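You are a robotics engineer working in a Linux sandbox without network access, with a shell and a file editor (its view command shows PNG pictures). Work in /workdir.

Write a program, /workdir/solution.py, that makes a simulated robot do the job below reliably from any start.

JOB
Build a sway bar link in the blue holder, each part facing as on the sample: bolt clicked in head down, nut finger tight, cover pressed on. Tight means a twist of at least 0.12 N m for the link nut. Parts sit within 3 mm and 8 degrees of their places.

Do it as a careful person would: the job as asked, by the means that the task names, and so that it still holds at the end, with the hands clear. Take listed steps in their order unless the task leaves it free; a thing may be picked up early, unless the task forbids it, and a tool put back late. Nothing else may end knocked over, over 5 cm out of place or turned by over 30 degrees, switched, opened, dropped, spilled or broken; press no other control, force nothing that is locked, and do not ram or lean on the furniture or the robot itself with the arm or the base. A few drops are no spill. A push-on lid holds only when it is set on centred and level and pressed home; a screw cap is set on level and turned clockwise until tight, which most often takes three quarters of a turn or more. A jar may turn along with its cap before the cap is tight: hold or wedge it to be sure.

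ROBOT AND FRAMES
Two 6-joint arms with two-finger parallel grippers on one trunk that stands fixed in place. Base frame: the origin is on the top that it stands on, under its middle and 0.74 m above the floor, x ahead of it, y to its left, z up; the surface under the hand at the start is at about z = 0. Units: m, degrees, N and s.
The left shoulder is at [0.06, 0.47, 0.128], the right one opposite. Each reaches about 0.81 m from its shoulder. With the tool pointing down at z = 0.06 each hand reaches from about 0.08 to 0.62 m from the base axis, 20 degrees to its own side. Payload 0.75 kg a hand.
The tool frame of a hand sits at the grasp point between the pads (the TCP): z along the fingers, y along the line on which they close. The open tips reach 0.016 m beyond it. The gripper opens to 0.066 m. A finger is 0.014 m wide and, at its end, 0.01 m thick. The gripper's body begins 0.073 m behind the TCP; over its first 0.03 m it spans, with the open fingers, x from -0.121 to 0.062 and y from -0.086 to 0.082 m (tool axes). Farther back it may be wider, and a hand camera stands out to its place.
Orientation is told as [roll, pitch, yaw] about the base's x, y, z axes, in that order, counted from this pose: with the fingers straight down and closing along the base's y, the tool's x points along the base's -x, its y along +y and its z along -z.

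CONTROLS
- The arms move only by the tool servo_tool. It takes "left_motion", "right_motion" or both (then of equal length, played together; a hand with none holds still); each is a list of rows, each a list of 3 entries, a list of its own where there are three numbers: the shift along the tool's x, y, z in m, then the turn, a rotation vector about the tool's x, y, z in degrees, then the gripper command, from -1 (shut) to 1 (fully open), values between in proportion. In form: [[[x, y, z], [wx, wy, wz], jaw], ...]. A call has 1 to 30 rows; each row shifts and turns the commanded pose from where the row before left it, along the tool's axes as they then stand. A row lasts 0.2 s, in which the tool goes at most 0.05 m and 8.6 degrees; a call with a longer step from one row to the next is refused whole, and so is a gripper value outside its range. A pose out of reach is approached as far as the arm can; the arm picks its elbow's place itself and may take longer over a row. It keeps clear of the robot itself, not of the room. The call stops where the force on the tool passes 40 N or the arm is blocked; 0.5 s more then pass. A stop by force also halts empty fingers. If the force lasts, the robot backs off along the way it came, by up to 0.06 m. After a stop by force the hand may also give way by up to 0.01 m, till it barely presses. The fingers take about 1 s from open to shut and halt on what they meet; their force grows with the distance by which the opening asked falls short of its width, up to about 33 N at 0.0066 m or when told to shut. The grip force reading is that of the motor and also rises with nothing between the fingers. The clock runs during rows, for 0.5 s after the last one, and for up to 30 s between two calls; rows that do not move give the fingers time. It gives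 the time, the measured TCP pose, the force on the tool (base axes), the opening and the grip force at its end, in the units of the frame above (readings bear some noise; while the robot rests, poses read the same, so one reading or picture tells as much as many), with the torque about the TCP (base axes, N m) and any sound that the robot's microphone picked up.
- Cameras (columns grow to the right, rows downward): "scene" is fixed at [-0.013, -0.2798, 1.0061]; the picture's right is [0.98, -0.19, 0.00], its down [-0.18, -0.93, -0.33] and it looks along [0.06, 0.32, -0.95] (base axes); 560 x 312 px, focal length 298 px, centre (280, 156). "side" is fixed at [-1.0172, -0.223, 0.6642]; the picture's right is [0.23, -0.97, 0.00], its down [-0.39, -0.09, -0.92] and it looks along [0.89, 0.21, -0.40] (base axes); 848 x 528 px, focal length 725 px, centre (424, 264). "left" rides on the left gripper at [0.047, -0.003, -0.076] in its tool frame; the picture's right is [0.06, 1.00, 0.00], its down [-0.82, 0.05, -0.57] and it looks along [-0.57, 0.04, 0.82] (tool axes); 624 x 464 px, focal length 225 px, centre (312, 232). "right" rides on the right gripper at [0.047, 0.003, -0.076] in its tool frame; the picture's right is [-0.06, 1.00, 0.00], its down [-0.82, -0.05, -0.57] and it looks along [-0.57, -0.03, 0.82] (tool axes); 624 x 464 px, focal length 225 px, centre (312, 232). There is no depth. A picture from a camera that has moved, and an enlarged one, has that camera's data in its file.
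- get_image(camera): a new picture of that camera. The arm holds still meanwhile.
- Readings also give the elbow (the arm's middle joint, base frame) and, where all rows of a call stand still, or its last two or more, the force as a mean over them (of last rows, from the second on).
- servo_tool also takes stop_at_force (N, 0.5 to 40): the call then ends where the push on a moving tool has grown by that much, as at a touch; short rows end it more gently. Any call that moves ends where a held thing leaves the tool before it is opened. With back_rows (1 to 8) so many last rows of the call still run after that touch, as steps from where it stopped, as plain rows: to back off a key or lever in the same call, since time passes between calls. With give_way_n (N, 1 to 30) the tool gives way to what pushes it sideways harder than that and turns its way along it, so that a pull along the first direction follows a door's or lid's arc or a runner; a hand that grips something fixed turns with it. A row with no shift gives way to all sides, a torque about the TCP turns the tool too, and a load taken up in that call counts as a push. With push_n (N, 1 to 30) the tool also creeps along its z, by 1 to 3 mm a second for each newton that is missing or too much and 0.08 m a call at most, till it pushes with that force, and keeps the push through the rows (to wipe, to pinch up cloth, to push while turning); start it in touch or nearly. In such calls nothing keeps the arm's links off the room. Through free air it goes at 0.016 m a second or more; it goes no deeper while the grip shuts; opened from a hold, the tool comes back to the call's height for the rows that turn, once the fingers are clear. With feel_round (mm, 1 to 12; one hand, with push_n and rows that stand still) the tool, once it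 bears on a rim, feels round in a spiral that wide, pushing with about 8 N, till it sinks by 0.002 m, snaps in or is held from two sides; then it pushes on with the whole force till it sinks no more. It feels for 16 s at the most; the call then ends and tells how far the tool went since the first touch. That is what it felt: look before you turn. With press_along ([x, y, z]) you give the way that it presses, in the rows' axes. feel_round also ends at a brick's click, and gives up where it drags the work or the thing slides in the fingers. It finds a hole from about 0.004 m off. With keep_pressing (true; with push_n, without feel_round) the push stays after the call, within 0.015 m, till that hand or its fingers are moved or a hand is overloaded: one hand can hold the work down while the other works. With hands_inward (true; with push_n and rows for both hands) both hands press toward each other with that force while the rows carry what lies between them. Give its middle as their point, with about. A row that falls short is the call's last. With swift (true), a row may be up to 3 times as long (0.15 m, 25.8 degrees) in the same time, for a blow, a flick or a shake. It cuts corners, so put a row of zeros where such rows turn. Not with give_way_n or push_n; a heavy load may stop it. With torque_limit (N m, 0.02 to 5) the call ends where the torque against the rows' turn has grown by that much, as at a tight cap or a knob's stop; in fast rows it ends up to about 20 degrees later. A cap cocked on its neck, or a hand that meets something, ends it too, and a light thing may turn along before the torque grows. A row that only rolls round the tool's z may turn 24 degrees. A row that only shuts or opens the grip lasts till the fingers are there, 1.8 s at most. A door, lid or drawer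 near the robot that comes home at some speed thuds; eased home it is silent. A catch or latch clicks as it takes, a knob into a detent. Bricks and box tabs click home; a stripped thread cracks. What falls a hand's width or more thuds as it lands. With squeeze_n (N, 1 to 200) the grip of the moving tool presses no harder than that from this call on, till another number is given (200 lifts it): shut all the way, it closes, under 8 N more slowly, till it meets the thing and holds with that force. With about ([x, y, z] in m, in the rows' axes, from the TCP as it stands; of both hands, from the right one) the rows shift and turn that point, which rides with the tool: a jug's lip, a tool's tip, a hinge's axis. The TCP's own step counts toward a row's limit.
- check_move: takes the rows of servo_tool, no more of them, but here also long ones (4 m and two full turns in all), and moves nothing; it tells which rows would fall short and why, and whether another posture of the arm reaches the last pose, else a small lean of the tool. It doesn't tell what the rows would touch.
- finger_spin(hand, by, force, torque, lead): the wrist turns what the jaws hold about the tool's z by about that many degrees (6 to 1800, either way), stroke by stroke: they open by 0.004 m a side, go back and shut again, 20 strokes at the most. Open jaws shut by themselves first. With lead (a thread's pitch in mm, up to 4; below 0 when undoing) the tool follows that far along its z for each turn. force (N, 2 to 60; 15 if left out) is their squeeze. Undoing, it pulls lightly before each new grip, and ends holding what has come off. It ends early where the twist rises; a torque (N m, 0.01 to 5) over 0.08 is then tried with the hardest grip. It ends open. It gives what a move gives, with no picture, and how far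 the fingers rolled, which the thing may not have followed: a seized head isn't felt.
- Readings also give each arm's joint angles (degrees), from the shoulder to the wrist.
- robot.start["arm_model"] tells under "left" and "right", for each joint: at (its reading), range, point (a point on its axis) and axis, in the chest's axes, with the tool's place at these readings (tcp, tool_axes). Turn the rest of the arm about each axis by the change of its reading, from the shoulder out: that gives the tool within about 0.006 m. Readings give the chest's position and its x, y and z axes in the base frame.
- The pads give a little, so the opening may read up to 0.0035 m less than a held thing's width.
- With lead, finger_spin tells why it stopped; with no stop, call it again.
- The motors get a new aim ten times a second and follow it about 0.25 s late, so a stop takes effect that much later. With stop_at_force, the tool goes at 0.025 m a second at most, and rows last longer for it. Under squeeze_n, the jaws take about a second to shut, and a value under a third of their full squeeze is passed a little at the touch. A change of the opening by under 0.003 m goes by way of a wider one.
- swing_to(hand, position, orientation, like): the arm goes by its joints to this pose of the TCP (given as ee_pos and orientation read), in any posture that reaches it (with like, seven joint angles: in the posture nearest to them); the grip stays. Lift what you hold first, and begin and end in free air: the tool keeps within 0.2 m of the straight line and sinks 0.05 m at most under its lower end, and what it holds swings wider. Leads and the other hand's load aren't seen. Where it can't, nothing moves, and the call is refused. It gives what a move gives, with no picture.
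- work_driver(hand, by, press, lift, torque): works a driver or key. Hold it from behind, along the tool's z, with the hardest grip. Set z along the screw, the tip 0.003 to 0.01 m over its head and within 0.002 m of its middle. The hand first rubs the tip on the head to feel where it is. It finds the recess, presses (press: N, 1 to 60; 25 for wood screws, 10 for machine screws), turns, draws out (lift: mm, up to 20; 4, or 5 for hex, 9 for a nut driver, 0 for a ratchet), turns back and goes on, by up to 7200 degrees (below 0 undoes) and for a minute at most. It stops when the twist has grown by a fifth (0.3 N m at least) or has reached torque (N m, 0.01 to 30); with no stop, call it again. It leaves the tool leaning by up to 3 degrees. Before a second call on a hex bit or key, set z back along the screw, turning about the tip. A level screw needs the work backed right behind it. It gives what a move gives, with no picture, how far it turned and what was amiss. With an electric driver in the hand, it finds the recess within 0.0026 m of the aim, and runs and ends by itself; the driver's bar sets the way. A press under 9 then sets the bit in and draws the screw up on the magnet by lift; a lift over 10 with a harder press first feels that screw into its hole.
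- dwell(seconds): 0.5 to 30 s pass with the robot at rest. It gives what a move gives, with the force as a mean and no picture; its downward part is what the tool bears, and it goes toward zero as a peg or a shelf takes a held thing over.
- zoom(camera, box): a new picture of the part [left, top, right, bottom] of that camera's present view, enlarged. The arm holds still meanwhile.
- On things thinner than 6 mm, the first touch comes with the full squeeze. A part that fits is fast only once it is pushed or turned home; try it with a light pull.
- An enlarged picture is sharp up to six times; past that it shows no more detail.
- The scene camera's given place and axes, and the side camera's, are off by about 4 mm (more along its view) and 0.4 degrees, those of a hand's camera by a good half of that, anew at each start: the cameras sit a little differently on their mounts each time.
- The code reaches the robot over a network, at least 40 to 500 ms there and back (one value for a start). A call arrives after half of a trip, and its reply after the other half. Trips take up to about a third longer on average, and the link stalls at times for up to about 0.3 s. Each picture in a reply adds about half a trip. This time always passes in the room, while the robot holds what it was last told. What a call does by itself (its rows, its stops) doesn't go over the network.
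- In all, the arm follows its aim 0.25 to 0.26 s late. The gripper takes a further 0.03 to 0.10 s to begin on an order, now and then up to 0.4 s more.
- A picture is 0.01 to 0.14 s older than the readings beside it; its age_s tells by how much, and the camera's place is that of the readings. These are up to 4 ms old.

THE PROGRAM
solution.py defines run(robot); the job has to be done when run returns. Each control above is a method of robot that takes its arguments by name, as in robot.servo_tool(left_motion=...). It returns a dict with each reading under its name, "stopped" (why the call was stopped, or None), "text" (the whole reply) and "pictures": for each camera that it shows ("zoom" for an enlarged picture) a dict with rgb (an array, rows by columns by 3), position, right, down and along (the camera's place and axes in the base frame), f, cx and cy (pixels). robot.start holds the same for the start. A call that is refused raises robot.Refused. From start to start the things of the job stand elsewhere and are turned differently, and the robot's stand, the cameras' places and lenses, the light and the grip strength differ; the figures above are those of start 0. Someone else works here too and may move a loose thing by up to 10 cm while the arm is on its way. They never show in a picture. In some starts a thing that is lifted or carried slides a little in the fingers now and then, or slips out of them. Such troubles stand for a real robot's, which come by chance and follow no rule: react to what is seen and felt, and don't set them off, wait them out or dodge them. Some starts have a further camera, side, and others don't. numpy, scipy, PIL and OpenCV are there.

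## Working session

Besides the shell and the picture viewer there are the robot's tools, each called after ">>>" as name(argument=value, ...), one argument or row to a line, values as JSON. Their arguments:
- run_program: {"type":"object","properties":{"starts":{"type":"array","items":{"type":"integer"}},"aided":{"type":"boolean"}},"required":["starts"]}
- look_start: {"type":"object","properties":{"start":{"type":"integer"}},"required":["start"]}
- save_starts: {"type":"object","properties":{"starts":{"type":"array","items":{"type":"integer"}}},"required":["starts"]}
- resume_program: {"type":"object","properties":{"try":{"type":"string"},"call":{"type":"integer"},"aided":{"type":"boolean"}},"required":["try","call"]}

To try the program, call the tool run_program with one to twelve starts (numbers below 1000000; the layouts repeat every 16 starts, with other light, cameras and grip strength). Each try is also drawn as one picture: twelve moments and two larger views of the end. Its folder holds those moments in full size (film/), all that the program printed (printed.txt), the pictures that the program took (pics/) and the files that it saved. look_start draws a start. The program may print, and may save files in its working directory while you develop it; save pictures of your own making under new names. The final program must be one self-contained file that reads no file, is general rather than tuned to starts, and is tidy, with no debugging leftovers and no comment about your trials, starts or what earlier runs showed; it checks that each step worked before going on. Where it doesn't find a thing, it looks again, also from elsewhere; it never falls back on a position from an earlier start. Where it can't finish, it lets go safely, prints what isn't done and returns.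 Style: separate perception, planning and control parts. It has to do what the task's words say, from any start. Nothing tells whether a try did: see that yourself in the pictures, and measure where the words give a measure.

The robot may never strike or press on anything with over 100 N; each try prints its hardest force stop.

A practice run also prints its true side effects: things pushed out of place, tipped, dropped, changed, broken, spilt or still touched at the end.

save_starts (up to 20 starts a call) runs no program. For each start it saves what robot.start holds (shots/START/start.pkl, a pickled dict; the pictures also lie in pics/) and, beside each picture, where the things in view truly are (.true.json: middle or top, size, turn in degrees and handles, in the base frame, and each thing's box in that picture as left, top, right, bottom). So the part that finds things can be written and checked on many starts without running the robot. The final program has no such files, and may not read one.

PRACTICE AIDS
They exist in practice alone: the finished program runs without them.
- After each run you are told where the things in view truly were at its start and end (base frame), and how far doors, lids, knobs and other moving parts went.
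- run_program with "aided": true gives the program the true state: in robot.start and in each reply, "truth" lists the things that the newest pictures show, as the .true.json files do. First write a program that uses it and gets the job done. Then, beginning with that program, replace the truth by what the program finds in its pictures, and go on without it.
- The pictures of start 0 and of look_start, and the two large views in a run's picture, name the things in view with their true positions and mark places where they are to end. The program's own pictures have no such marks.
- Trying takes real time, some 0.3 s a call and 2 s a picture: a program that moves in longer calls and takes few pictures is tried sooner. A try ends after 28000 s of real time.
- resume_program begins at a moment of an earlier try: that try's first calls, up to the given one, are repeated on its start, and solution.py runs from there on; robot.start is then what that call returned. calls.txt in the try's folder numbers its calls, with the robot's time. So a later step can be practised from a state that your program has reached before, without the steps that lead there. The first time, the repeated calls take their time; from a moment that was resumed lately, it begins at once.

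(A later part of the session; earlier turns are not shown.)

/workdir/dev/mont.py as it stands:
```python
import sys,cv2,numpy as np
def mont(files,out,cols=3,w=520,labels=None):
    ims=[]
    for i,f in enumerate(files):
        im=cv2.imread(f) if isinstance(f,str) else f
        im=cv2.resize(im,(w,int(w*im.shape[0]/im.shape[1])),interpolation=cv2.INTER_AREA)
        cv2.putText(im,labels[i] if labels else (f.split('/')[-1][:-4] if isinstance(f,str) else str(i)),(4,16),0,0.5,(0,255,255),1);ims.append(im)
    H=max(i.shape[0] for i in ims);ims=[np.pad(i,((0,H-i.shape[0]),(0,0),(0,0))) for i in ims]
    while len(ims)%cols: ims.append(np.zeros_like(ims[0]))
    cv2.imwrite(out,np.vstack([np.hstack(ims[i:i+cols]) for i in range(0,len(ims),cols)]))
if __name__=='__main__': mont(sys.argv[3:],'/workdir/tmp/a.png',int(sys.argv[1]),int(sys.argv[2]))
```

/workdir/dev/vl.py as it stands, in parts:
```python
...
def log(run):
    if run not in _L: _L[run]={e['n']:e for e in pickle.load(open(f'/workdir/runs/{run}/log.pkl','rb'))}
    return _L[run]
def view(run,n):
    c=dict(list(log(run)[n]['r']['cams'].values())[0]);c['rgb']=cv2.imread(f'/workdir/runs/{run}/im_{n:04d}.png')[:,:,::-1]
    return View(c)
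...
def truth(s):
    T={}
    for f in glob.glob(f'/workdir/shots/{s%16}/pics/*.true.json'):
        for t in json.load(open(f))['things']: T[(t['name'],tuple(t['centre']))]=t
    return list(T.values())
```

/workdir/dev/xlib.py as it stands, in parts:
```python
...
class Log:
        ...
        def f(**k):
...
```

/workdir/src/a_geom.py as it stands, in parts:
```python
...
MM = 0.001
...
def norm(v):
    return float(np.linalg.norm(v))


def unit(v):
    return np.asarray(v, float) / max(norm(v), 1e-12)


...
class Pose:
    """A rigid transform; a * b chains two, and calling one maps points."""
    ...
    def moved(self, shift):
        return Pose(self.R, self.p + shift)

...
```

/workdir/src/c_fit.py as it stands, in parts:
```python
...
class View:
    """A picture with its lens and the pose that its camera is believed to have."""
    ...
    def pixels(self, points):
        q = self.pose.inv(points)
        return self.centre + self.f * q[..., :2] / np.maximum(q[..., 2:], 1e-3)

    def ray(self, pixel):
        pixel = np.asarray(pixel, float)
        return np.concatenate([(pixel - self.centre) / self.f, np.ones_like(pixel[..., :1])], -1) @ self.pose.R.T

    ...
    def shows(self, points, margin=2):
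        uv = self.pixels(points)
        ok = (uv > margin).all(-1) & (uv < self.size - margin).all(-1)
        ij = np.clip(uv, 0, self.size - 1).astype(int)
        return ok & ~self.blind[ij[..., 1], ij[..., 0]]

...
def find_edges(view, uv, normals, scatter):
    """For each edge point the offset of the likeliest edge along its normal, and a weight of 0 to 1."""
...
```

View /workdir/start0/pics/000_scene.png

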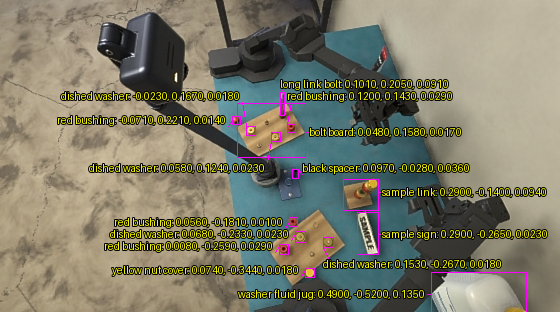

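View /workdir/start0/pics/000_side.png

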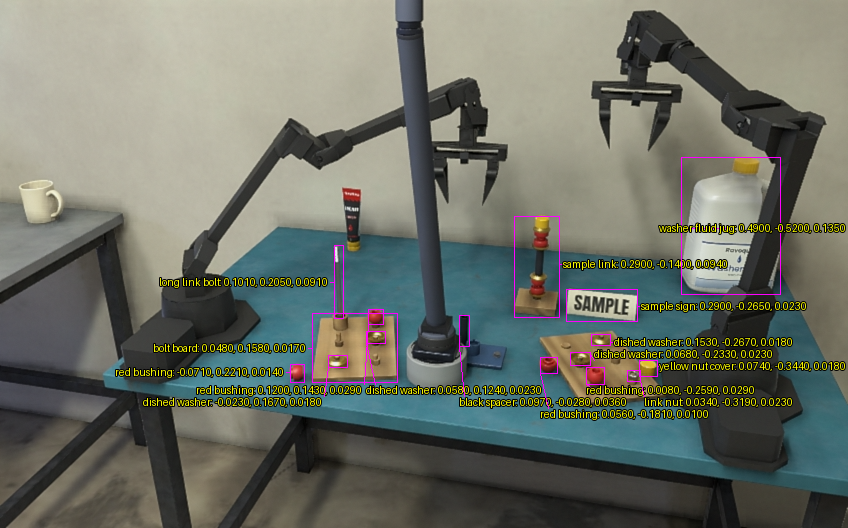

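View /workdir/start0/pics/000_left.png

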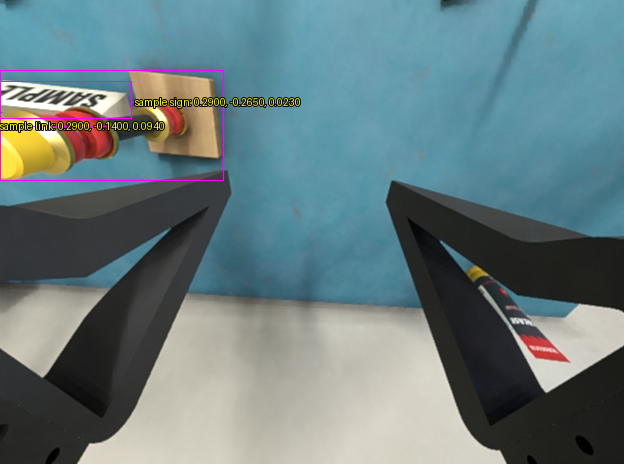

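```bash
cd /workdir/dev; cat > /tmp/t.py <<'E'
from vl import *
for s in range(16):
    T=truth(s)
    print(s,'; '.join('%s %s t%s y%s'%(t['name'][:14],[round(x*1000) for x in t['centre']],t.get('tilt'),t.get('yaw')) for t in T if not t['name'].startswith(('SAMPLE','jug'))))
E
python3 - <<'E'
import sys; sys.path.insert(0,'/workdir/dev')
from vl import *
for t in truth(0): print(t)
E
cat x2.py | head -80
```

```text
{'name': 'dished washer', 'centre': [0.058, 0.124, 0.023], 'size': [0.032, 0.032, 0.007], 'yaw': -73.0, 'tilt': 0, 'foot_top_z': [0.019, 0.026]}
{'name': 'red bushing', 'centre': [-0.071, 0.221, 0.014], 'size': [0.027, 0.027, 0.02], 'yaw': -158.0, 'tilt': 90, 'foot_top_z': [0.0, 0.027]}
{'name': 'red bushing', 'centre': [0.008, -0.259, 0.029], 'size': [0.027, 0.027, 0.02], 'yaw': -66.0, 'tilt': 180, 'foot_top_z': [0.019, 0.04]}
{'name': 'dished washer', 'centre': [0.153, -0.267, 0.018], 'size': [0.032, 0.032, 0.007], 'yaw': -66.0, 'tilt': 180, 'foot_top_z': [0.014, 0.021]}
{'name': 'black spacer', 'centre': [0.097, -0.028, 0.036], 'size': [0.015, 0.015, 0.055], 'yaw': 175.0, 'tilt': 0, 'foot_top_z': [0.008, 0.063]}
{'name': 'dished washer', 'centre': [0.068, -0.233, 0.023], 'size': [0.032, 0.032, 0.007], 'yaw': -66.0, 'tilt': 0, 'foot_top_z': [0.019, 0.026]}
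{'name': 'red bushing', 'centre': [0.056, -0.181, 0.01], 'size': [0.027, 0.027, 0.02], 'yaw': 121.0, 'tilt': 0, 'foot_top_z': [0.0, 0.021]}
{'name': 'red bushing', 'centre': [0.12, 0.143, 0.029], 'size': [0.027, 0.027, 0.02], 'yaw': -73.0, 'tilt': 180, 'foot_top_z': [0.019, 0.04]}
{'name': 'dished washer', 'centre': [-0.023, 0.167, 0.018], 'size': [0.032, 0.032, 0.007], 'yaw': -73.0, 'tilt': 180, 'foot_top_z': [0.014, 0.021]}
{'name': 'long link bolt', 'centre': [0.101, 0.205, 0.091], 'size': [0.016, 0.018, 0.164], 'yaw': -73.0, 'tilt': 0, 'foot_top_z': [0.009, 0.173]}
{'name': 'link nut', 'centre': [0.034, -0.319, 0.023], 'size': [0.017, 0.02, 0.008], 'yaw': -66.0, 'tilt': 0, 'foot_top_z': [0.019, 0.027]}
{'name': 'yellow nut cover', 'centre': [0.074, -0.344, 0.018], 'size': [0.025, 0.025, 0.017], 'yaw': -62.0, 'tilt': 0, 'foot_top_z': [0.009, 0.026]}
{'name': 'sample link', 'centre': [0.29, -0.14, 0.094], 'size': [0.08, 0.08, 0.188], 'yaw': -90.0, 'tilt': 0, 'foot_top_z': [0.0, 0.188], 'box': [0, 70, 223, 180]}
{'name': 'sample sign', 'centre': [0.29, -0.265, 0.023], 'size': [0.13, 0.036, 0.045], 'yaw': -90.0, 'tilt': 0, 'foot_top_z': [0.0, 0.045], 'box': [0, 81, 131, 118]}
{'name': 'bolt board', 'centre': [0.048, 0.158, 0.017], 'size': [0.14, 0.21, 0.034], 'yaw': -73.0, 'tilt': 0, 'foot_top_z': [0.0, 0.034]}
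{'name': 'washer fluid jug', 'centre': [0.49, -0.52, 0.135], 'size': [0.17, 0.118, 0.27], 'yaw': -82.0, 'tilt': 0, 'foot_top_z': [0.0, 0.27], 'handles': [[0.5, -0.589, 0.171]]}
def proj(p,X):
    d=np.array(X)-p['position']
    return p['cx']+p['f']*d@p['right']/(d@p['along']), p['cy']+p['f']*d@p['down']/(d@p['along'])
def look(robot,h,X,k=3.0,tag=None):
    robot.tag=tag
    p=robot.get_image(camera=h)['pictures'][h]
    u,v=proj(p,X);w=312/k;hh=232/k
    u=min(max(u,w),624-w);v=min(max(v,hh),464-hh)
    robot.zoom(camera=h,box=[int(u-w),int(v-hh),int(u+w),int(v+hh)])
def main(robot):
    st=robot.start['truth']
    a=A(robot,'left');b=A(robot,'right')
    def visit(a,X,yaw,tag,dz=0.035,k=3,pitch=0,back=0.0):
        X=np.array(X);R=Rz(np.radians(yaw))@Ry(np.radians(pitch))@R0
        P=X+[0,0,dz]+back*R[:,0]
        a.go([a.p[0],a.p[1],0.21]);a.go([P[0],P[1],0.21],R);a.go(P,R,hold=2);look(robot,a.h,X,k,tag)
    if abs(st[0]['centre'][0]-0.058)<0.002:
        a.go([0.25,0.1,0.22],[0,0,-30])
        visit(a,[0.101,0.205,0.173],-80,'tip',k=4)
        a.go([0.12,0.15,0.21]);
        visit(a,[0.12,0.143,0.029],-30,'bush180',dz=0.05,k=4)
        visit(a,[0.058,0.124,0.023],-70,'wash0',dz=0.04,k=4)
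        visit(a,[-0.023,0.167,0.018],-100,'wash180',dz=0.04,k=4)
        visit(a,[-0.071,0.221,0.014],-120,'bush90',dz=0.04,k=4)
        a.go([a.p[0],a.p[1],0.22]);a.go([0.1,0.22,0.23],[0,0,-60]);a.go([0.25,0.22,0.23])
        visit(b,[0.034,-0.319,0.023],90,'nut',dz=0.04,k=4)
        visit(b,[0.074,-0.344,0.018],90,'cover',dz=0.04,k=4)
        visit(b,[0.056,-0.181,0.01],90,'bush0',dz=0.04,k=4)
        b.go([0.08,-0.2,0.21]);b.go([0.13,-0.15,0.21],[0,0,0])
        visit(b,[0.097,-0.028,0.063],0,'spacer',dz=0.03,k=3)
        look(robot,'right',[0.078,-0.05,0.025],5,'holder')
        look(robot,'right',[0.078,-0.05,0.025],2,'holder')
    else:
        # sample from the side, fingers
        b.go([0.25,-0.3,0.25],[0,0,0])
        a.go([0.25,0.15,0.25],[0,0,-90])
        for z in (0.17,0.12,0.07):
            R=Rz(np.radians(-90))@Ry(np.radians(-50))@R0
            X=np.array([0.29,-0.14,z]);a.go(X+[0,0.06,0.0],R,hold=2);look(robot,'left',X+[0,0,-0.005],4,'sample')
        a.go([0.25,0.1,0.25],[0,0,-90])
        for j in (1,0.5,0,-0.5,-0.7,-1):
            a.go(a.p,j=j,hold=6);robot.tag=('jaw',j);robot.get_image(camera='left');robot.zoom(camera='left',box=[208,120,416,275])
        a.go([0.25,0.0,0.14],[0,0,0],j=-0.5)
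        b.go([0.25,-0.25,0.3]);
        r=robot.get_image(camera='side');p=r['pictures']['side'];u,v=proj(p,a.p+[0,0,0.04])
        robot.zoom(camera='side',box=[int(u-70),int(v-44),int(u+70),int(v+44)])
        a.go([0.25,0.06,0.14],[0,0,-90],j=-0.5);u,v=proj(p,a.p+[0,0,0.04])
        robot.zoom(camera='side',box=[int(u-100),int(v-64),int(u+100),int(v+64)])
```

```bash
cd /workdir/dev; cat g8.py; python3 - <<'E'
from vl import *
L=log('005_start7')
for n in (13,16,19,22,25,28): print(n,L[n]['fn'],L[n]['r']['left_width'],L[n]['r']['left_ee_pos'],L[n]['r']['left_orientation'],L[n]['r']['left_joint angles'])
print(L[15]['r']['cams'])
mont([f'/workdir/runs/005_start7/im_{n:04d}.png' for n in (15,18,21,24,27,30)],'/workdir/tmp/a.png',3,560)
E
```

```text
from vl import *
import kin
R='005_start7';L=log(R)
d=pickle.load(open('../shots/7/start.pkl','rb'))
def mount(d,h):
    m=d['arm_model'][h];T=Pose(np.array(m['tool_axes']).T,np.array(m['tcp'])+[0,0,0.128]);return T.inv*View(d['pictures'][h]).told
for s in range(4):
    d=pickle.load(open(f'../shots/{s}/start.pkl','rb'))
    for h in ('left','right'): M=mount(d,h);print(h,M.p*1000,rotvec(M.R)/DEG)
d=pickle.load(open('../shots/7/start.pkl','rb'));M=mount(d,'left')
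ims=[]
for n in (15,21,27):
    v=view(R,n);v.pose=M;w=L[n-2]['r']['left_width'];print(w)
    im=cv2.resize(v.rgb[:,:,::-1],None,fx=2,fy=2);im=np.clip((im/255.)**0.6*255,0,255).astype(np.uint8)
    for s in (-1,1):
        for z in (0.016,0,-0.016):
            for x in (-0.007,0,0.007):
                u=v.pixels(np.array([x,s*w/2,z]))*2;cv2.circle(im,tuple(int(k) for k in u),3,(0,0,255) if z==0 else (0,255,0),-1)
    ims.append(im)
ims.append(np.clip((view(R,20).rgb[:,:,::-1]/255.)**0.6*255,0,255).astype(np.uint8))
mont(ims,'../tmp/a.png',2,750)
13 servo_tool 0.0659 [0.2491, 0.1004, 0.2396] [-0.2, 0.8, -89.9] [63.0, 11.8, 0.0, 72.4, -0.2, 96.6, -27.0]
16 servo_tool 0.0502 [0.2489, 0.1009, 0.2412] [-0.2, 0.9, -89.9] [63.0, 11.7, 0.0, 72.3, -0.2, 96.9, -27.0]
19 servo_tool 0.033 [0.2488, 0.1011, 0.2424] [-0.2, 0.8, -89.9] [63.0, 11.7, 0.0, 72.1, -0.2, 97.0, -27.0]
22 servo_tool 0.0161 [0.2489, 0.1007, 0.2436] [-0.1, 0.6, -89.9] [63.0, 11.6, 0.0, 72.0, -0.2, 97.1, -27.0]
25 servo_tool 0.01 [0.2487, 0.1004, 0.2445] [-0.1, 0.5, -90.0] [63.0, 11.6, 0.0, 71.9, -0.2, 97.1, -27.0]
28 servo_tool 0.0002 [0.2488, 0.1003, 0.2449] [0.0, 0.4, -90.0] [63.0, 11.5, 0.0, 71.9, -0.2, 97.0, -27.0]
{'zoom': {'position': array([0.25, 0.15, 0.32]), 'right': array([ 1.  ,  0.06, -0.  ]), 'down': array([ 0.05, -0.82,  0.56]), 'along': array([ 0.03, -0.56, -0.83]), 'f': 672.7, 'cx': 312.0, 'cy': 335.3, 'age_s': 0.029}}
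```

View /workdir/tmp/a.png

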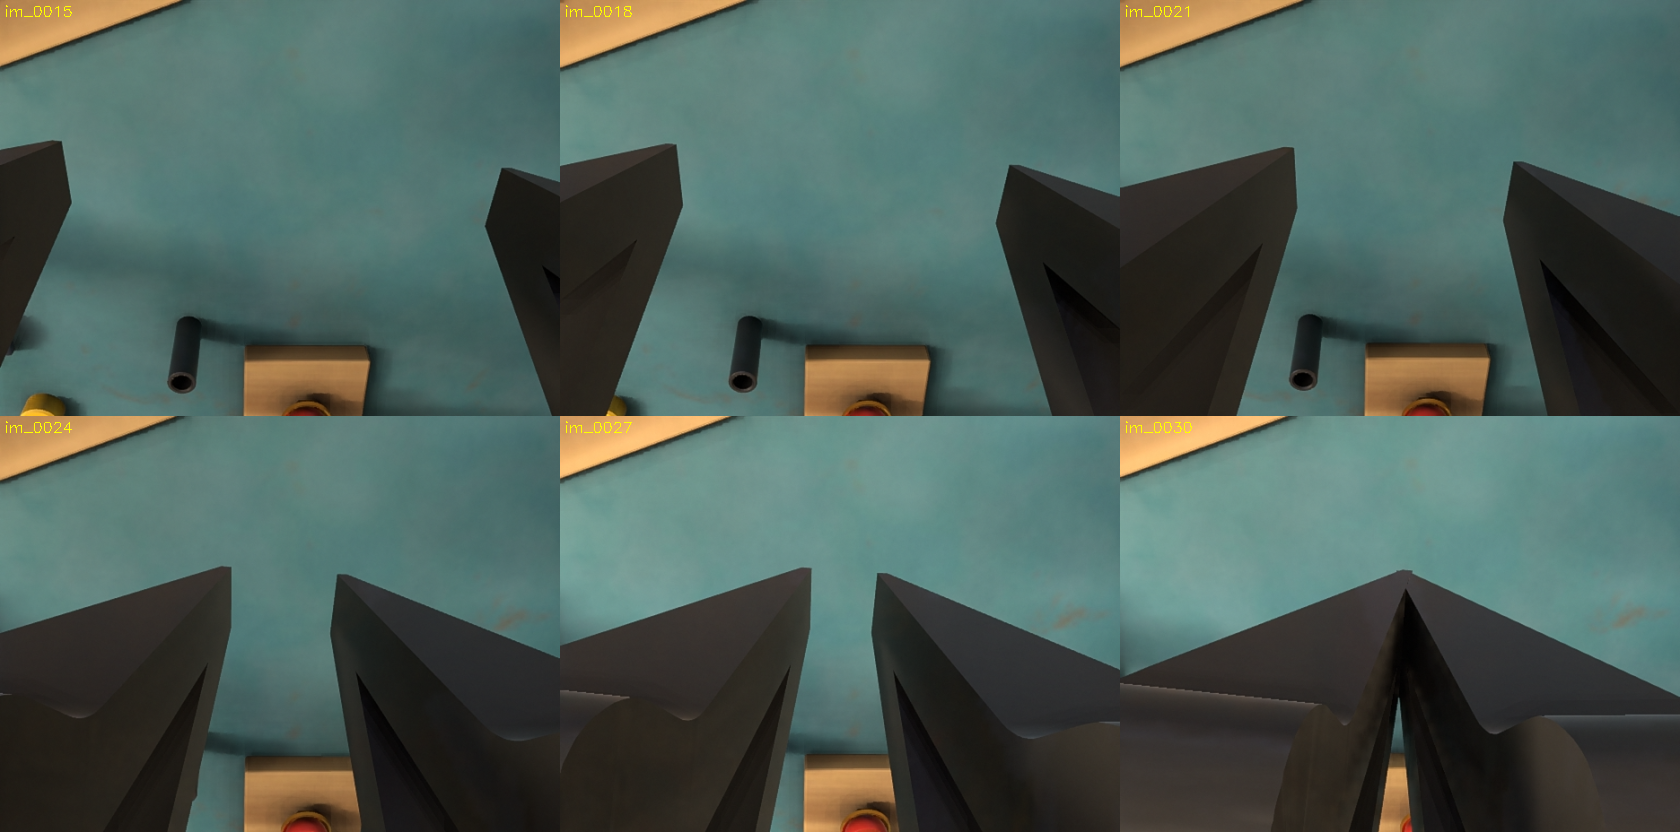

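```bash
cd /workdir/dev; cat > g9.py <<'E'
from vl import *
from scipy.optimize import least_squares
R='005_start7';L=log(R)
def mount(d,h):
    m=d['arm_model'][h];T=Pose(np.array(m['tool_axes']).T,np.array(m['tcp'])+[0,0,0.128]);return T.inv*View(d['pictures'][h]).told
d=pickle.load(open('../shots/7/start.pkl','rb'));M=mount(d,'left')
print(d['pictures']['left']['right'],d['pictures']['left']['position'],d['arm_model']['left']['tcp'],d['arm_model']['left']['tool_axes'])
def poly(x,w,s):
    x0,hx,z,y0,t,si,so,fl=x;H=22
    P=np.array([[x0-hx-fl*H,y0+t+so*H,z-H],[x0-hx,y0+t,z],[x0-hx,y0,z],[x0+hx,y0,z],[x0+hx+fl*H,y0+si*H,z-H]])*MM
    P[:,1]=s*(P[:,1]+w/2);return P
def pts(x,w):
    o=[];
    for s in (-1,1):
        P=poly(x,w,s)
        for a,b,n in zip(P[:-1],P[1:],(14,2,8,14)):
            for t in (np.arange(n)+0.5)/n: o.append((a+(b-a)*t,unit(b-a)))
    return np.array([a for a,b in o]),np.array([b for a,b in o])
obs=[]
for n in (15,18,21,24,27):
    v=view(R,n);v.pose=M;obs.append((v,L[n-2]['r']['left_width']))
x=np.array([0,5.5,16,0,1.5,0.05,0.45,0.15]);dp=np.zeros(3)
def proj(v,P,T):
    uv=v.pixels(P);al=v.pixels(P+1e-4*T)-uv;al/=np.linalg.norm(al,axis=1)[:,None];return uv,np.c_[-al[:,1],al[:,0]]
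def cam(dp): return M.moved(np.array([0,dp[1],0])*MM)
x[0]=-3
for sc in (20,15,10,6,4,3,2,1.5,1.5):
    tg=[]
    for v,w in obs:
        v.pose=cam(dp);uv,nr=proj(v,*pts(x,w));f,wt=find_edges(v,uv,nr,sc);tg.append((uv+nr*f[:,None],nr,wt*v.shows(pts(x,w)[0])))
    def res(z):
        r=[]
        for (v,w),(t,nr,wt) in zip(obs,tg):
            v.pose=cam(z[8:]);r.append(((v.pixels(pts(z[:8],w)[0])-t)*nr).sum(1)*wt)
        return np.r_[np.concatenate(r),z[8:]*0.01]
    s=least_squares(res,np.r_[x,dp],loss='cauchy',f_scale=sc*0.4);x,dp=s.x[:8],s.x[8:]
    print(sc,x,dp,np.median(np.abs(s.fun)))
pickle.dump((x,dp),open('finger.pkl','wb'))
ims=[]
for v,w in obs[::2]:
    v.pose=cam(dp);im=cv2.resize(v.rgb[:,:,::-1],None,fx=2,fy=2)
    for u in v.pixels(pts(x,w)[0]): cv2.circle(im,tuple(int(k*2) for k in u),2,(0,255,0),-1)
    ims.append(im)
mont(ims,'../tmp/a.png',3,600)
E
python3 g9.py
```

```text
[-0.06  1.    0.01] [0.31 0.04 0.29] [0.3522, 0.0417, 0.0886] [[-1.0, 0.0017, 0.0086], [0.0018, 0.9999, 0.0135], [-0.0086, 0.0135, -0.9999]]
20 [-1.48  4.92 10.09  0.63  2.18  0.04  0.21 -0.07] [0.   0.11 0.  ] 2.7807576408176526
15 [-3.23  4.69  6.85  0.53  4.03  0.04  0.15 -0.17] [0.   0.13 0.  ] 2.042166359343055
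10 [-4.39  4.31  3.75  0.84  4.93  0.06  0.12 -0.24] [-0.    0.14  0.  ] 1.4230247834826721
6 [-4.6   3.78  1.    0.97  5.39  0.08  0.09 -0.31] [0.   0.12 0.  ] 0.7241558798424534
4 [-4.53  3.06 -0.81  1.14  5.4   0.09  0.06 -0.34] [0.   0.12 0.  ] 0.4777652440214256
3 [-4.42  2.46 -2.29  1.26  5.31  0.1   0.04 -0.35] [0.   0.12 0.  ] 0.372511367156199
2 [-4.38  2.07 -3.3   1.35  5.28  0.1   0.04 -0.35] [0.   0.11 0.  ] 0.26262105690970927
1.5 [-4.27  1.7  -4.1   1.43  5.16  0.1   0.04 -0.35] [0.   0.12 0.  ] 0.16558910367941507
1.5 [-4.27  1.38 -4.61  1.52  5.02  0.09  0.04 -0.34] [0.   0.12 0.  ] 0.16428290176181928
```

View /workdir/tmp/a.png

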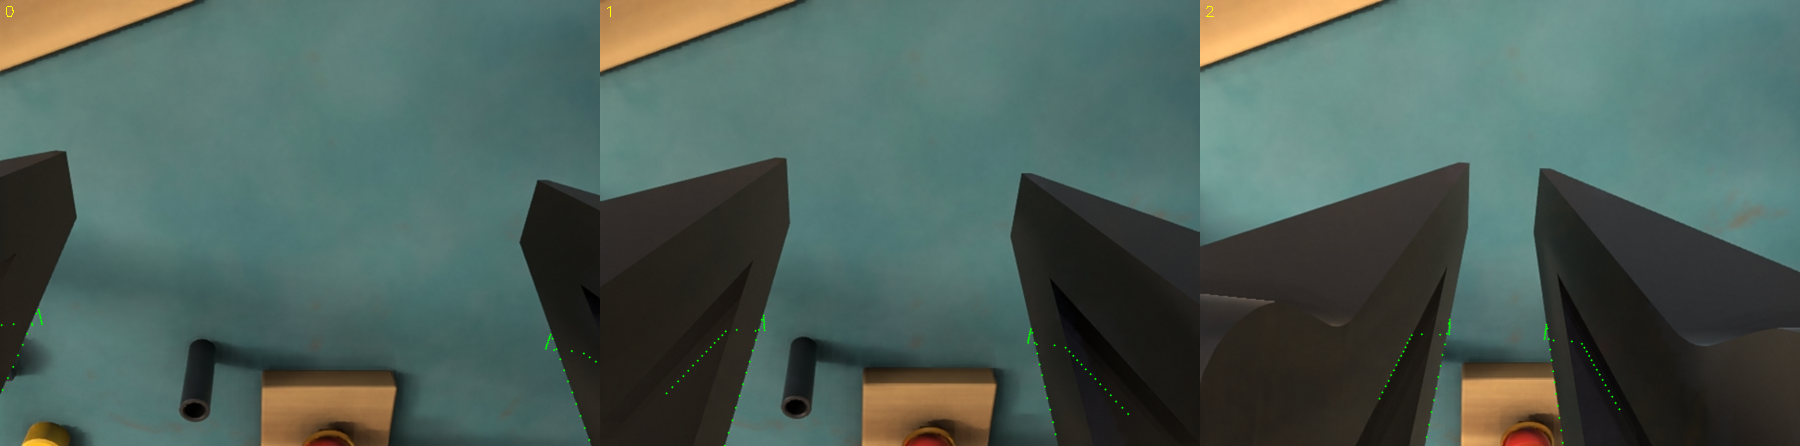

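```bash
cd /workdir/dev; cat > /tmp/t.py <<'E'
import sys; sys.path.insert(0,'/workdir/dev')
from vl import *
R='005_start7';L=log(R)
def mount(d,h):
    m=d['arm_model'][h];T=Pose(np.array(m['tool_axes']).T,np.array(m['tcp'])+[0,0,0.128]);return T.inv*View(d['pictures'][h]).told
d=pickle.load(open('/workdir/shots/7/start.pkl','rb'));M=mount(d,'left');print(M.p*1000,M.R)
k=624/560
for n,w,P in ((15,0.0659,[(62,142),(502,168),(71,203),(485,226)]),(27,0.01,[(251,152),(318,157),(249.5,211),(311.5,216)])):
    v=view(R,n);v.pose=M
    for a,b in ((0,1),(2,3)):
        ra,rb=v.ray(np.array(P[a])*k),v.ray(np.array(P[b])*k)
        s=np.linalg.lstsq(np.c_[-ra,rb],np.array([0,w,0]),rcond=None)[0]
        print(n,(M.p+s[0]*ra)*1000,(M.p+s[1]*rb)*1000)
E
python3 /tmp/t.py
```

```text
[ 47.05  -2.86 -75.64] [[ 0.06 -0.82 -0.58]
 [ 1.    0.05  0.03]
 [ 0.   -0.58  0.82]]
15 [ 12.93 -33.07  10.65] [12.83 32.83 10.61]
15 [  3.02 -33.12  10.64] [ 2.93 32.78 10.6 ]
27 [13.19 -5.16 10.31] [13.04  4.83 10.25]
27 [ 2.75 -5.13 11.74] [ 2.52  4.87 11.62]
```

```bash
cd /workdir/dev; sed -i 's/P=np.array(\[\[x0-hx-fl\*H.*$/P=np.array([[x0+hx+fl*H,y0+t+so*H,z-H],[x0+hx,y0+t,z],[x0+hx,y0,z],[x0-hx,y0,z],[x0-hx-f2*H,y0+si*H,z-H]])*MM/; s/x0,hx,z,y0,t,si,so,fl=x;H=22/x0,hx,z,y0,t,si,so,fl=x;H=22;f2=fl/; s/^x\[0\]=-3/x[0]=8;x[2]=10.6;x[1]=5/' g9.py; sed -i 's/for sc in (20,15,10,/for sc in (10,10,/' g9.py; python3 g9.py
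cat >> g9.py <<'E'
out=[]
for s_ in range(16):
    d=pickle.load(open(f'../shots/{s_}/start.pkl','rb'))
    for h in ('left','right'):
        M=mount(d,h);v=View(d['pictures'][h]);w=d[h+'_width'];P,T=pts(x,w);best=None
        for ix in (0,-3,-6,-9):
          for iz in (0,4,8):
            z=np.array([ix,0,iz])*1.0
            for sc in (5,4,2.5,1.5,1.2):
                v.pose=M;uv,nr=proj(v,P+z*MM,T);f,wt=find_edges(v,uv,nr,sc);t=uv+nr*f[:,None]
                r=least_squares(lambda z:((v.pixels(P+z*MM)-t)*nr).sum(1)*wt,z,loss='cauchy',f_scale=sc*0.4);z=r.x
            q=np.mean(wt*np.exp(-0.5*(r.fun/0.5)**2))
            if best is None or q>best[0]: best=(q,z)
        out.append(best[1]+[x[0],0,x[2]]);print(s_,h,round(best[0],2),out[-1],end=' | ' if h=='left' else '\n')
out=np.array(out);print(out[0::2].mean(0),out[1::2].mean(0),out.std(0),np.median(out,0))
E
python3 g9.py | tail -18
```

```text
[-0.06  1.    0.01] [0.31 0.04 0.29] [0.3522, 0.0417, 0.0886] [[-1.0, 0.0017, 0.0086], [0.0018, 0.9999, 0.0135], [-0.0086, 0.0135, -0.9999]]
10 [ 7.58  5.12 11.06 -0.    1.72  0.07  0.32  0.25] [0.   0.15 0.  ] 0.45173912703130426
10 [ 7.41  5.2  11.24  0.05  1.78  0.07  0.31  0.24] [0.   0.15 0.  ] 0.513326536947633
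6 [ 7.41  5.21 11.24  0.05  1.77  0.07  0.32  0.24] [0.   0.15 0.  ] 0.5502068881692616
4 [ 7.41  5.22 11.22  0.04  1.78  0.07  0.32  0.24] [0.   0.15 0.  ] 0.554600747237088
3 [ 7.42  5.22 11.21  0.03  1.79  0.07  0.32  0.24] [0.   0.15 0.  ] 0.5355085104923734
2 [ 7.44  5.21 11.18  0.02  1.83  0.07  0.32  0.24] [0.   0.15 0.  ] 0.5303687124121063
1.5 [ 7.58  5.11 11.04 -0.03  1.83  0.08  0.19  0.28] [0.   0.14 0.  ] 0.42544010362015067
1.5 [ 7.48  5.19 11.09 -0.01  1.85  0.07  0.32  0.24] [-0.    0.15  0.  ] 0.4814819231156307
1.5 [ 7.48  5.19 11.09 -0.01  1.85  0.07  0.32  0.24] [-0.    0.15  0.  ] 0.4814819231156307
0 left 0.59 [ 8.48 -1.62 11.31] | 0 right 0.79 [ 2.07  0.08 15.06]
1 left 0.82 [ 1.24  2.06 18.24] | 1 right 0.8 [ 2.87  2.82 13.55]
2 left 0.82 [ 0.72  1.83 19.09] | 2 right 0.77 [ 3.71 -1.22 15.98]
3 left 0.7 [ 0.35  0.47 20.26] | 3 right 0.76 [ 4.43 -1.31 16.51]
4 left 0.73 [-0.2   0.05 20.94] | 4 right 0.8 [ 0.15  1.21 20.4 ]
5 left 0.7 [ 4.88 -0.74 15.61] | 5 right 0.7 [ 7.31 -1.22 16.78]
6 left 0.77 [-0.49 -2.26 16.69] | 6 right 0.78 [ 0.5   4.26 15.09]
7 left 0.7 [ 7.5  -0.15 10.57] | 7 right 0.78 [ 4.87 -1.43 18.74]
8 left 0.8 [ 0.54  0.09 16.13] | 8 right 0.63 [ 1.78 -0.61 17.23]
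9 left 0.7 [ 4.4  -2.33 13.4 ] | 9 right 0.81 [-1.27  0.64 19.8 ]
10 left 0.73 [ 2.35 -2.84 14.18] | 10 right 0.75 [ 5.64 -2.83 12.5 ]
11 left 0.77 [ 4.12  0.89 19.14] | 11 right 0.63 [ 1.54 -0.03 16.12]
12 left 0.8 [ 1.99  0.44 18.02] | 12 right 0.8 [ 0.44  0.83 18.2 ]
13 left 0.71 [ 2.05  0.18 14.72] | 13 right 0.8 [ 0.99  1.3  16.93]
14 left 0.78 [ 0.79  0.2  17.69] | 14 right 0.82 [-0.42  1.01 19.51]
15 left 0.78 [ 2.53 -2.73 19.79] | 15 right 0.76 [ 1.72  3.06 17.51]
[ 2.58 -0.4  16.61] [ 2.27  0.41 16.87] [2.44 1.71 2.61] [ 1.89  0.08 16.86]
```

View /workdir/tmp/a.png

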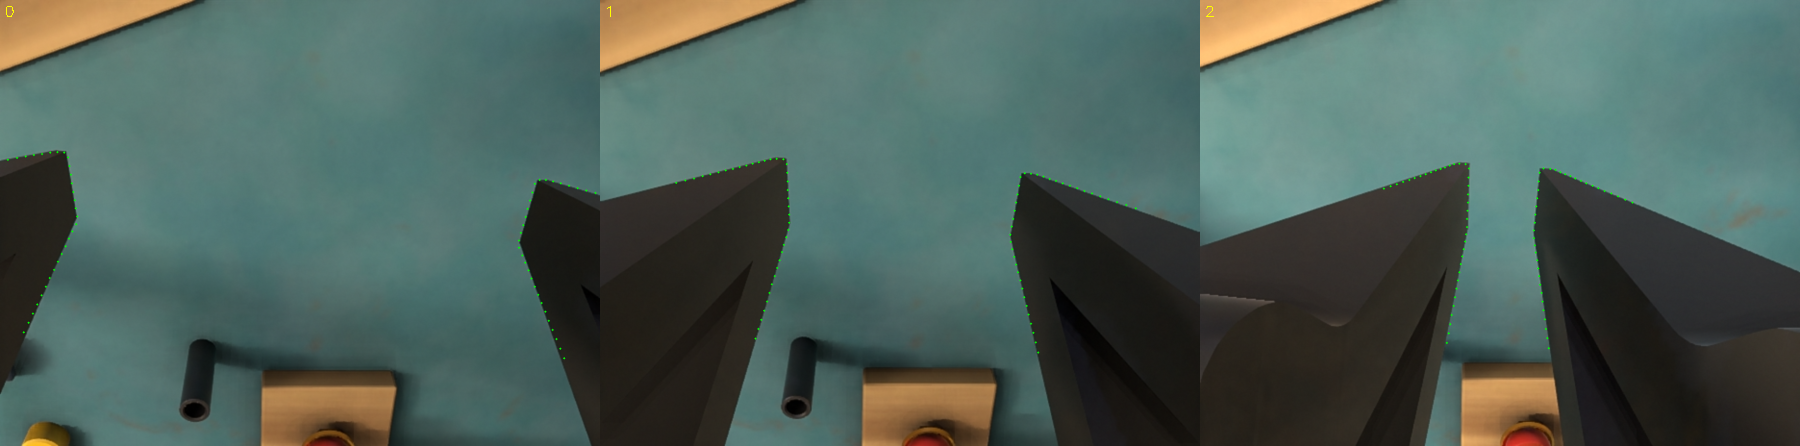

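```bash
cd /workdir/dev; cat x1.py | head -60; sed -n 1,200p ba.py | head -70; python3 - <<'E'
from vl import *
np.set_printoptions(precision=6)
L=log('004_start7')
print([(n,e['fn'][:4],e['args'].get('camera','')[:1]) for n,e in L.items() if e['fn']!='servo_tool'])
e=[e for e in L.values() if e['fn']=='get_image'][0];print(e['r'])
E
```

```text
def main(robot):
    h='left';a=A(robot,h)
    a.go([a.p[0],a.p[1],0.33]);a.go([0.2,0.1,0.33],[0,0,-30])
    robot.tag='swing'
    a.swing([0.15,0.0,0.26],[0,0,0]);robot.dwell(seconds=1);robot.dwell(seconds=2);robot.dwell(seconds=4)
    q=ik(h,a.p,a.R)
    for j in range(6):
        robot.tag=('j',j)
        st=[0.15,0.2,0.3,0.4,0.4,0.4][j]
        for d in [4,1,1,1,-1,-1,-1,-1,-1,-1,-1,-4,4]:
            q[j]+=np.radians(d*st);a.goq(q)
    robot.tag='cal'
    rng=np.random.default_rng(1)
    for x,y,z,yaw,pi in [(0.15,0,0.26,0,0),(0.15,0,0.26,-40,0),(0.15,0,0.26,-80,0),(0.17,0.05,0.26,-120,0),(0.2,0.1,0.26,-150,0),(0.2,0.1,0.26,-90,20),(0.2,0.2,0.26,-90,-20),(0.1,0.25,0.26,-90,0),(0.0,0.22,0.26,-70,0),(0.1,0.2,0.26,-30,0),(0.2,0.15,0.26,-50,0),(0.16,0.02,0.26,-20,0),(0.16,0.02,0.12,-20,0),(0.16,0.02,0.12,-80,0),(0.16,0.02,0.26,-80,0)]:
        a.go([x,y,z],[0,pi,yaw],hold=2);robot.get_image(camera=h)
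import pickle,sys,cv2,json,glob
from kin import *
from scipy.optimize import least_squares
from scipy.sparse import lil_matrix
np.set_printoptions(precision=2,suppress=True,linewidth=200)
def truth(s):
    T={}
    for f in glob.glob(f'../shots/{s%16}/pics/*.true.json'):
        for t in json.load(open(f))['things']: T[(t['name'],tuple(t['centre']))]=t
    return list(T.values())
def ba(run,s,h):
    L=pickle.load(open(f'{run}/log.pkl','rb'))
    V=[]
    for i,e in enumerate(L):
        if e['fn']=='get_image' and h in e['r']['cams']:
            c=e['r']['cams'][h];im=cv2.imread(f"{run}/im_{e['n']:04d}.png")
            V.append(dict(im=im,C=np.array(c['position']),R=np.array([c['right'],c['down'],c['along']]).T,f=c['f'],c=np.array([c['cx'],c['cy']]),prev=L[i-1]['r']))
    st=np.stack([cv2.cvtColor(v['im'],cv2.COLOR_BGR2GRAY) for v in V]); m=(np.percentile(st,85,axis=0)>90).astype(np.uint8); m=cv2.erode(m,np.ones((9,9)))
    sift=cv2.SIFT_create(3000,contrastThreshold=0.01)
    for v in V:
        k,d=sift.detectAndCompute(cv2.cvtColor(v['im'],cv2.COLOR_BGR2GRAY),m*255);v['k']=np.array([x.pt for x in k])+0.25;v['d']=d
    def ray(v,uv): 
        d=np.c_[(uv-v['c'])/v['f'],np.ones(len(uv))];return d/np.linalg.norm(d,axis=1)[:,None]
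    pairs=[]
    bf=cv2.BFMatcher()
    for i in range(len(V)):
        for j in range(i+1,len(V)):
            mm=[a for a,b in bf.knnMatch(V[i]['d'],V[j]['d'],k=2) if a.distance<0.75*b.distance]
            if len(mm)<12: continue
            a=V[i]['k'][[x.queryIdx for x in mm]];b=V[j]['k'][[x.trainIdx for x in mm]]
            E,ok=cv2.findEssentialMat((a-V[i]['c'])/V[i]['f'],(b-V[j]['c'])/V[j]['f'],np.eye(3),cv2.RANSAC,0.999,0.7/225)
            ok=ok.ravel()>0
            if ok.sum()>=12: pairs.append((i,j,ray(V[i],a[ok]),ray(V[j],b[ok])))
    T=[t for t in truth(s) if t['name'] in('red bushing','yellow nut cover')]
    obs=[]
    for i,v in enumerate(V):
        hsv=cv2.cvtColor(v['im'],cv2.COLOR_BGR2HSV).astype(int)
        for name,mk in [('red bushing',((hsv[...,0]<6)|(hsv[...,0]>170))&(hsv[...,1]>120)&(hsv[...,2]>40)),('yellow nut cover',(hsv[...,0]>18)&(hsv[...,0]<32)&(hsv[...,1]>160)&(hsv[...,2]>120))]:
            n,lab,stt,cen=cv2.connectedComponentsWithStats(mk.astype(np.uint8))
            for t in T:
                if t['name']!=name: continue
                X=np.array(t['centre']);d=v['R'].T@(X-v['C'])
                if d[2]<0.05: continue
                uv=v['c']+v['f']*d[:2]/d[2];rad=v['f']*0.012/d[2]
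                best=[k for k in range(1,n) if np.linalg.norm(cen[k]-uv)<30 and 2.2*rad**2<stt[k,4]<6*rad**2]
                if len(best)==1:
                    k=best[0];hull=cv2.convexHull(np.argwhere(lab==k)[:,::-1].astype(np.int32));M=cv2.moments(hull);cc=np.array([M['m10'],M['m01']])/M['m00']+0.5
                    if cv2.erode(m,np.ones((15,15)))[int(cc[1]),int(cc[0])]: obs.append((i,X,cc))
    def poses(x): return [(v['C']+x[6*i:6*i+3],Rot.from_rotvec(x[6*i+3:6*i+6]).as_matrix()@v['R']) for i,v in enumerate(V)]
    def res(x):
        P=poses(x);r=[]
        for i,j,a,b in pairs:
            t=P[j][0]-P[i][0];A=a@P[i][1].T;B=b@P[j][1].T
            n1=np.cross(t,A);n2=np.cross(t,B)
            r.append(225*(n1*B).sum(1)/np.sqrt((n1**2).sum(1)+(n2**2).sum(1))/0.3)
        for i,X,cc in obs:
            d=P[i][1].T@(X-P[i][0]);r.append((V[i]['c']+V[i]['f']*d[:2]/d[2]-cc)/0.6)
        r.append(x/0.05)
        return np.concatenate(r)
    x=np.zeros(6*len(V))
    for fs in [30,5,1.5]: x=least_squares(res,x,loss='cauchy' if fs<10 else 'soft_l1',f_scale=fs,max_nfev=25).x
    r=res(x);print(run,len(pairs),len(obs),np.median(np.abs(r)))
    out=[]
    for v,(C,R) in zip(V,poses(x)): out.append((v['C'],v['R'],C,R,v['prev']))
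    return out
if __name__=='__main__':
    O={}
    for s in [0,7,13]:
        O[s]=ba(f'../runs/004_start{s}',s,'left')
        for C0,R0_,C,R,pr in O[s]: print(np.degrees(qread('left',pr)),(C-C0)*1000,np.degrees(Rot.from_matrix(R@R0_.T).as_rotvec()))
[(3, 'swin', ''), (4, 'dwel', ''), (5, 'dwel', ''), (6, 'dwel', ''), (86, 'get_', 'l'), (88, 'get_', 'l'), (90, 'get_', 'l'), (92, 'get_', 'l'), (94, 'get_', 'l'), (96, 'get_', 'l'), (98, 'get_', 'l'), (100, 'get_', 'l'), (102, 'get_', 'l'), (104, 'get_', 'l'), (106, 'get_', 'l'), (108, 'get_', 'l'), (110, 'get_', 'l'), (112, 'get_', 'l'), (114, 'get_', 'l')]
{'stopped': None, 'text': 'taken', 'taken': '', 'cams': {'left': {'position': array([ 0.1037, -0.0063,  0.3239]), 'right': array([-0.0622,  0.9977,  0.0278]), 'down': array([0.8176, 0.0349, 0.5747]), 'along': array([ 0.5724,  0.0585, -0.8179]), 'f': 224.7, 'cx': 312.0, 'cy': 232.0, 'age_s': 0.025}}}
```

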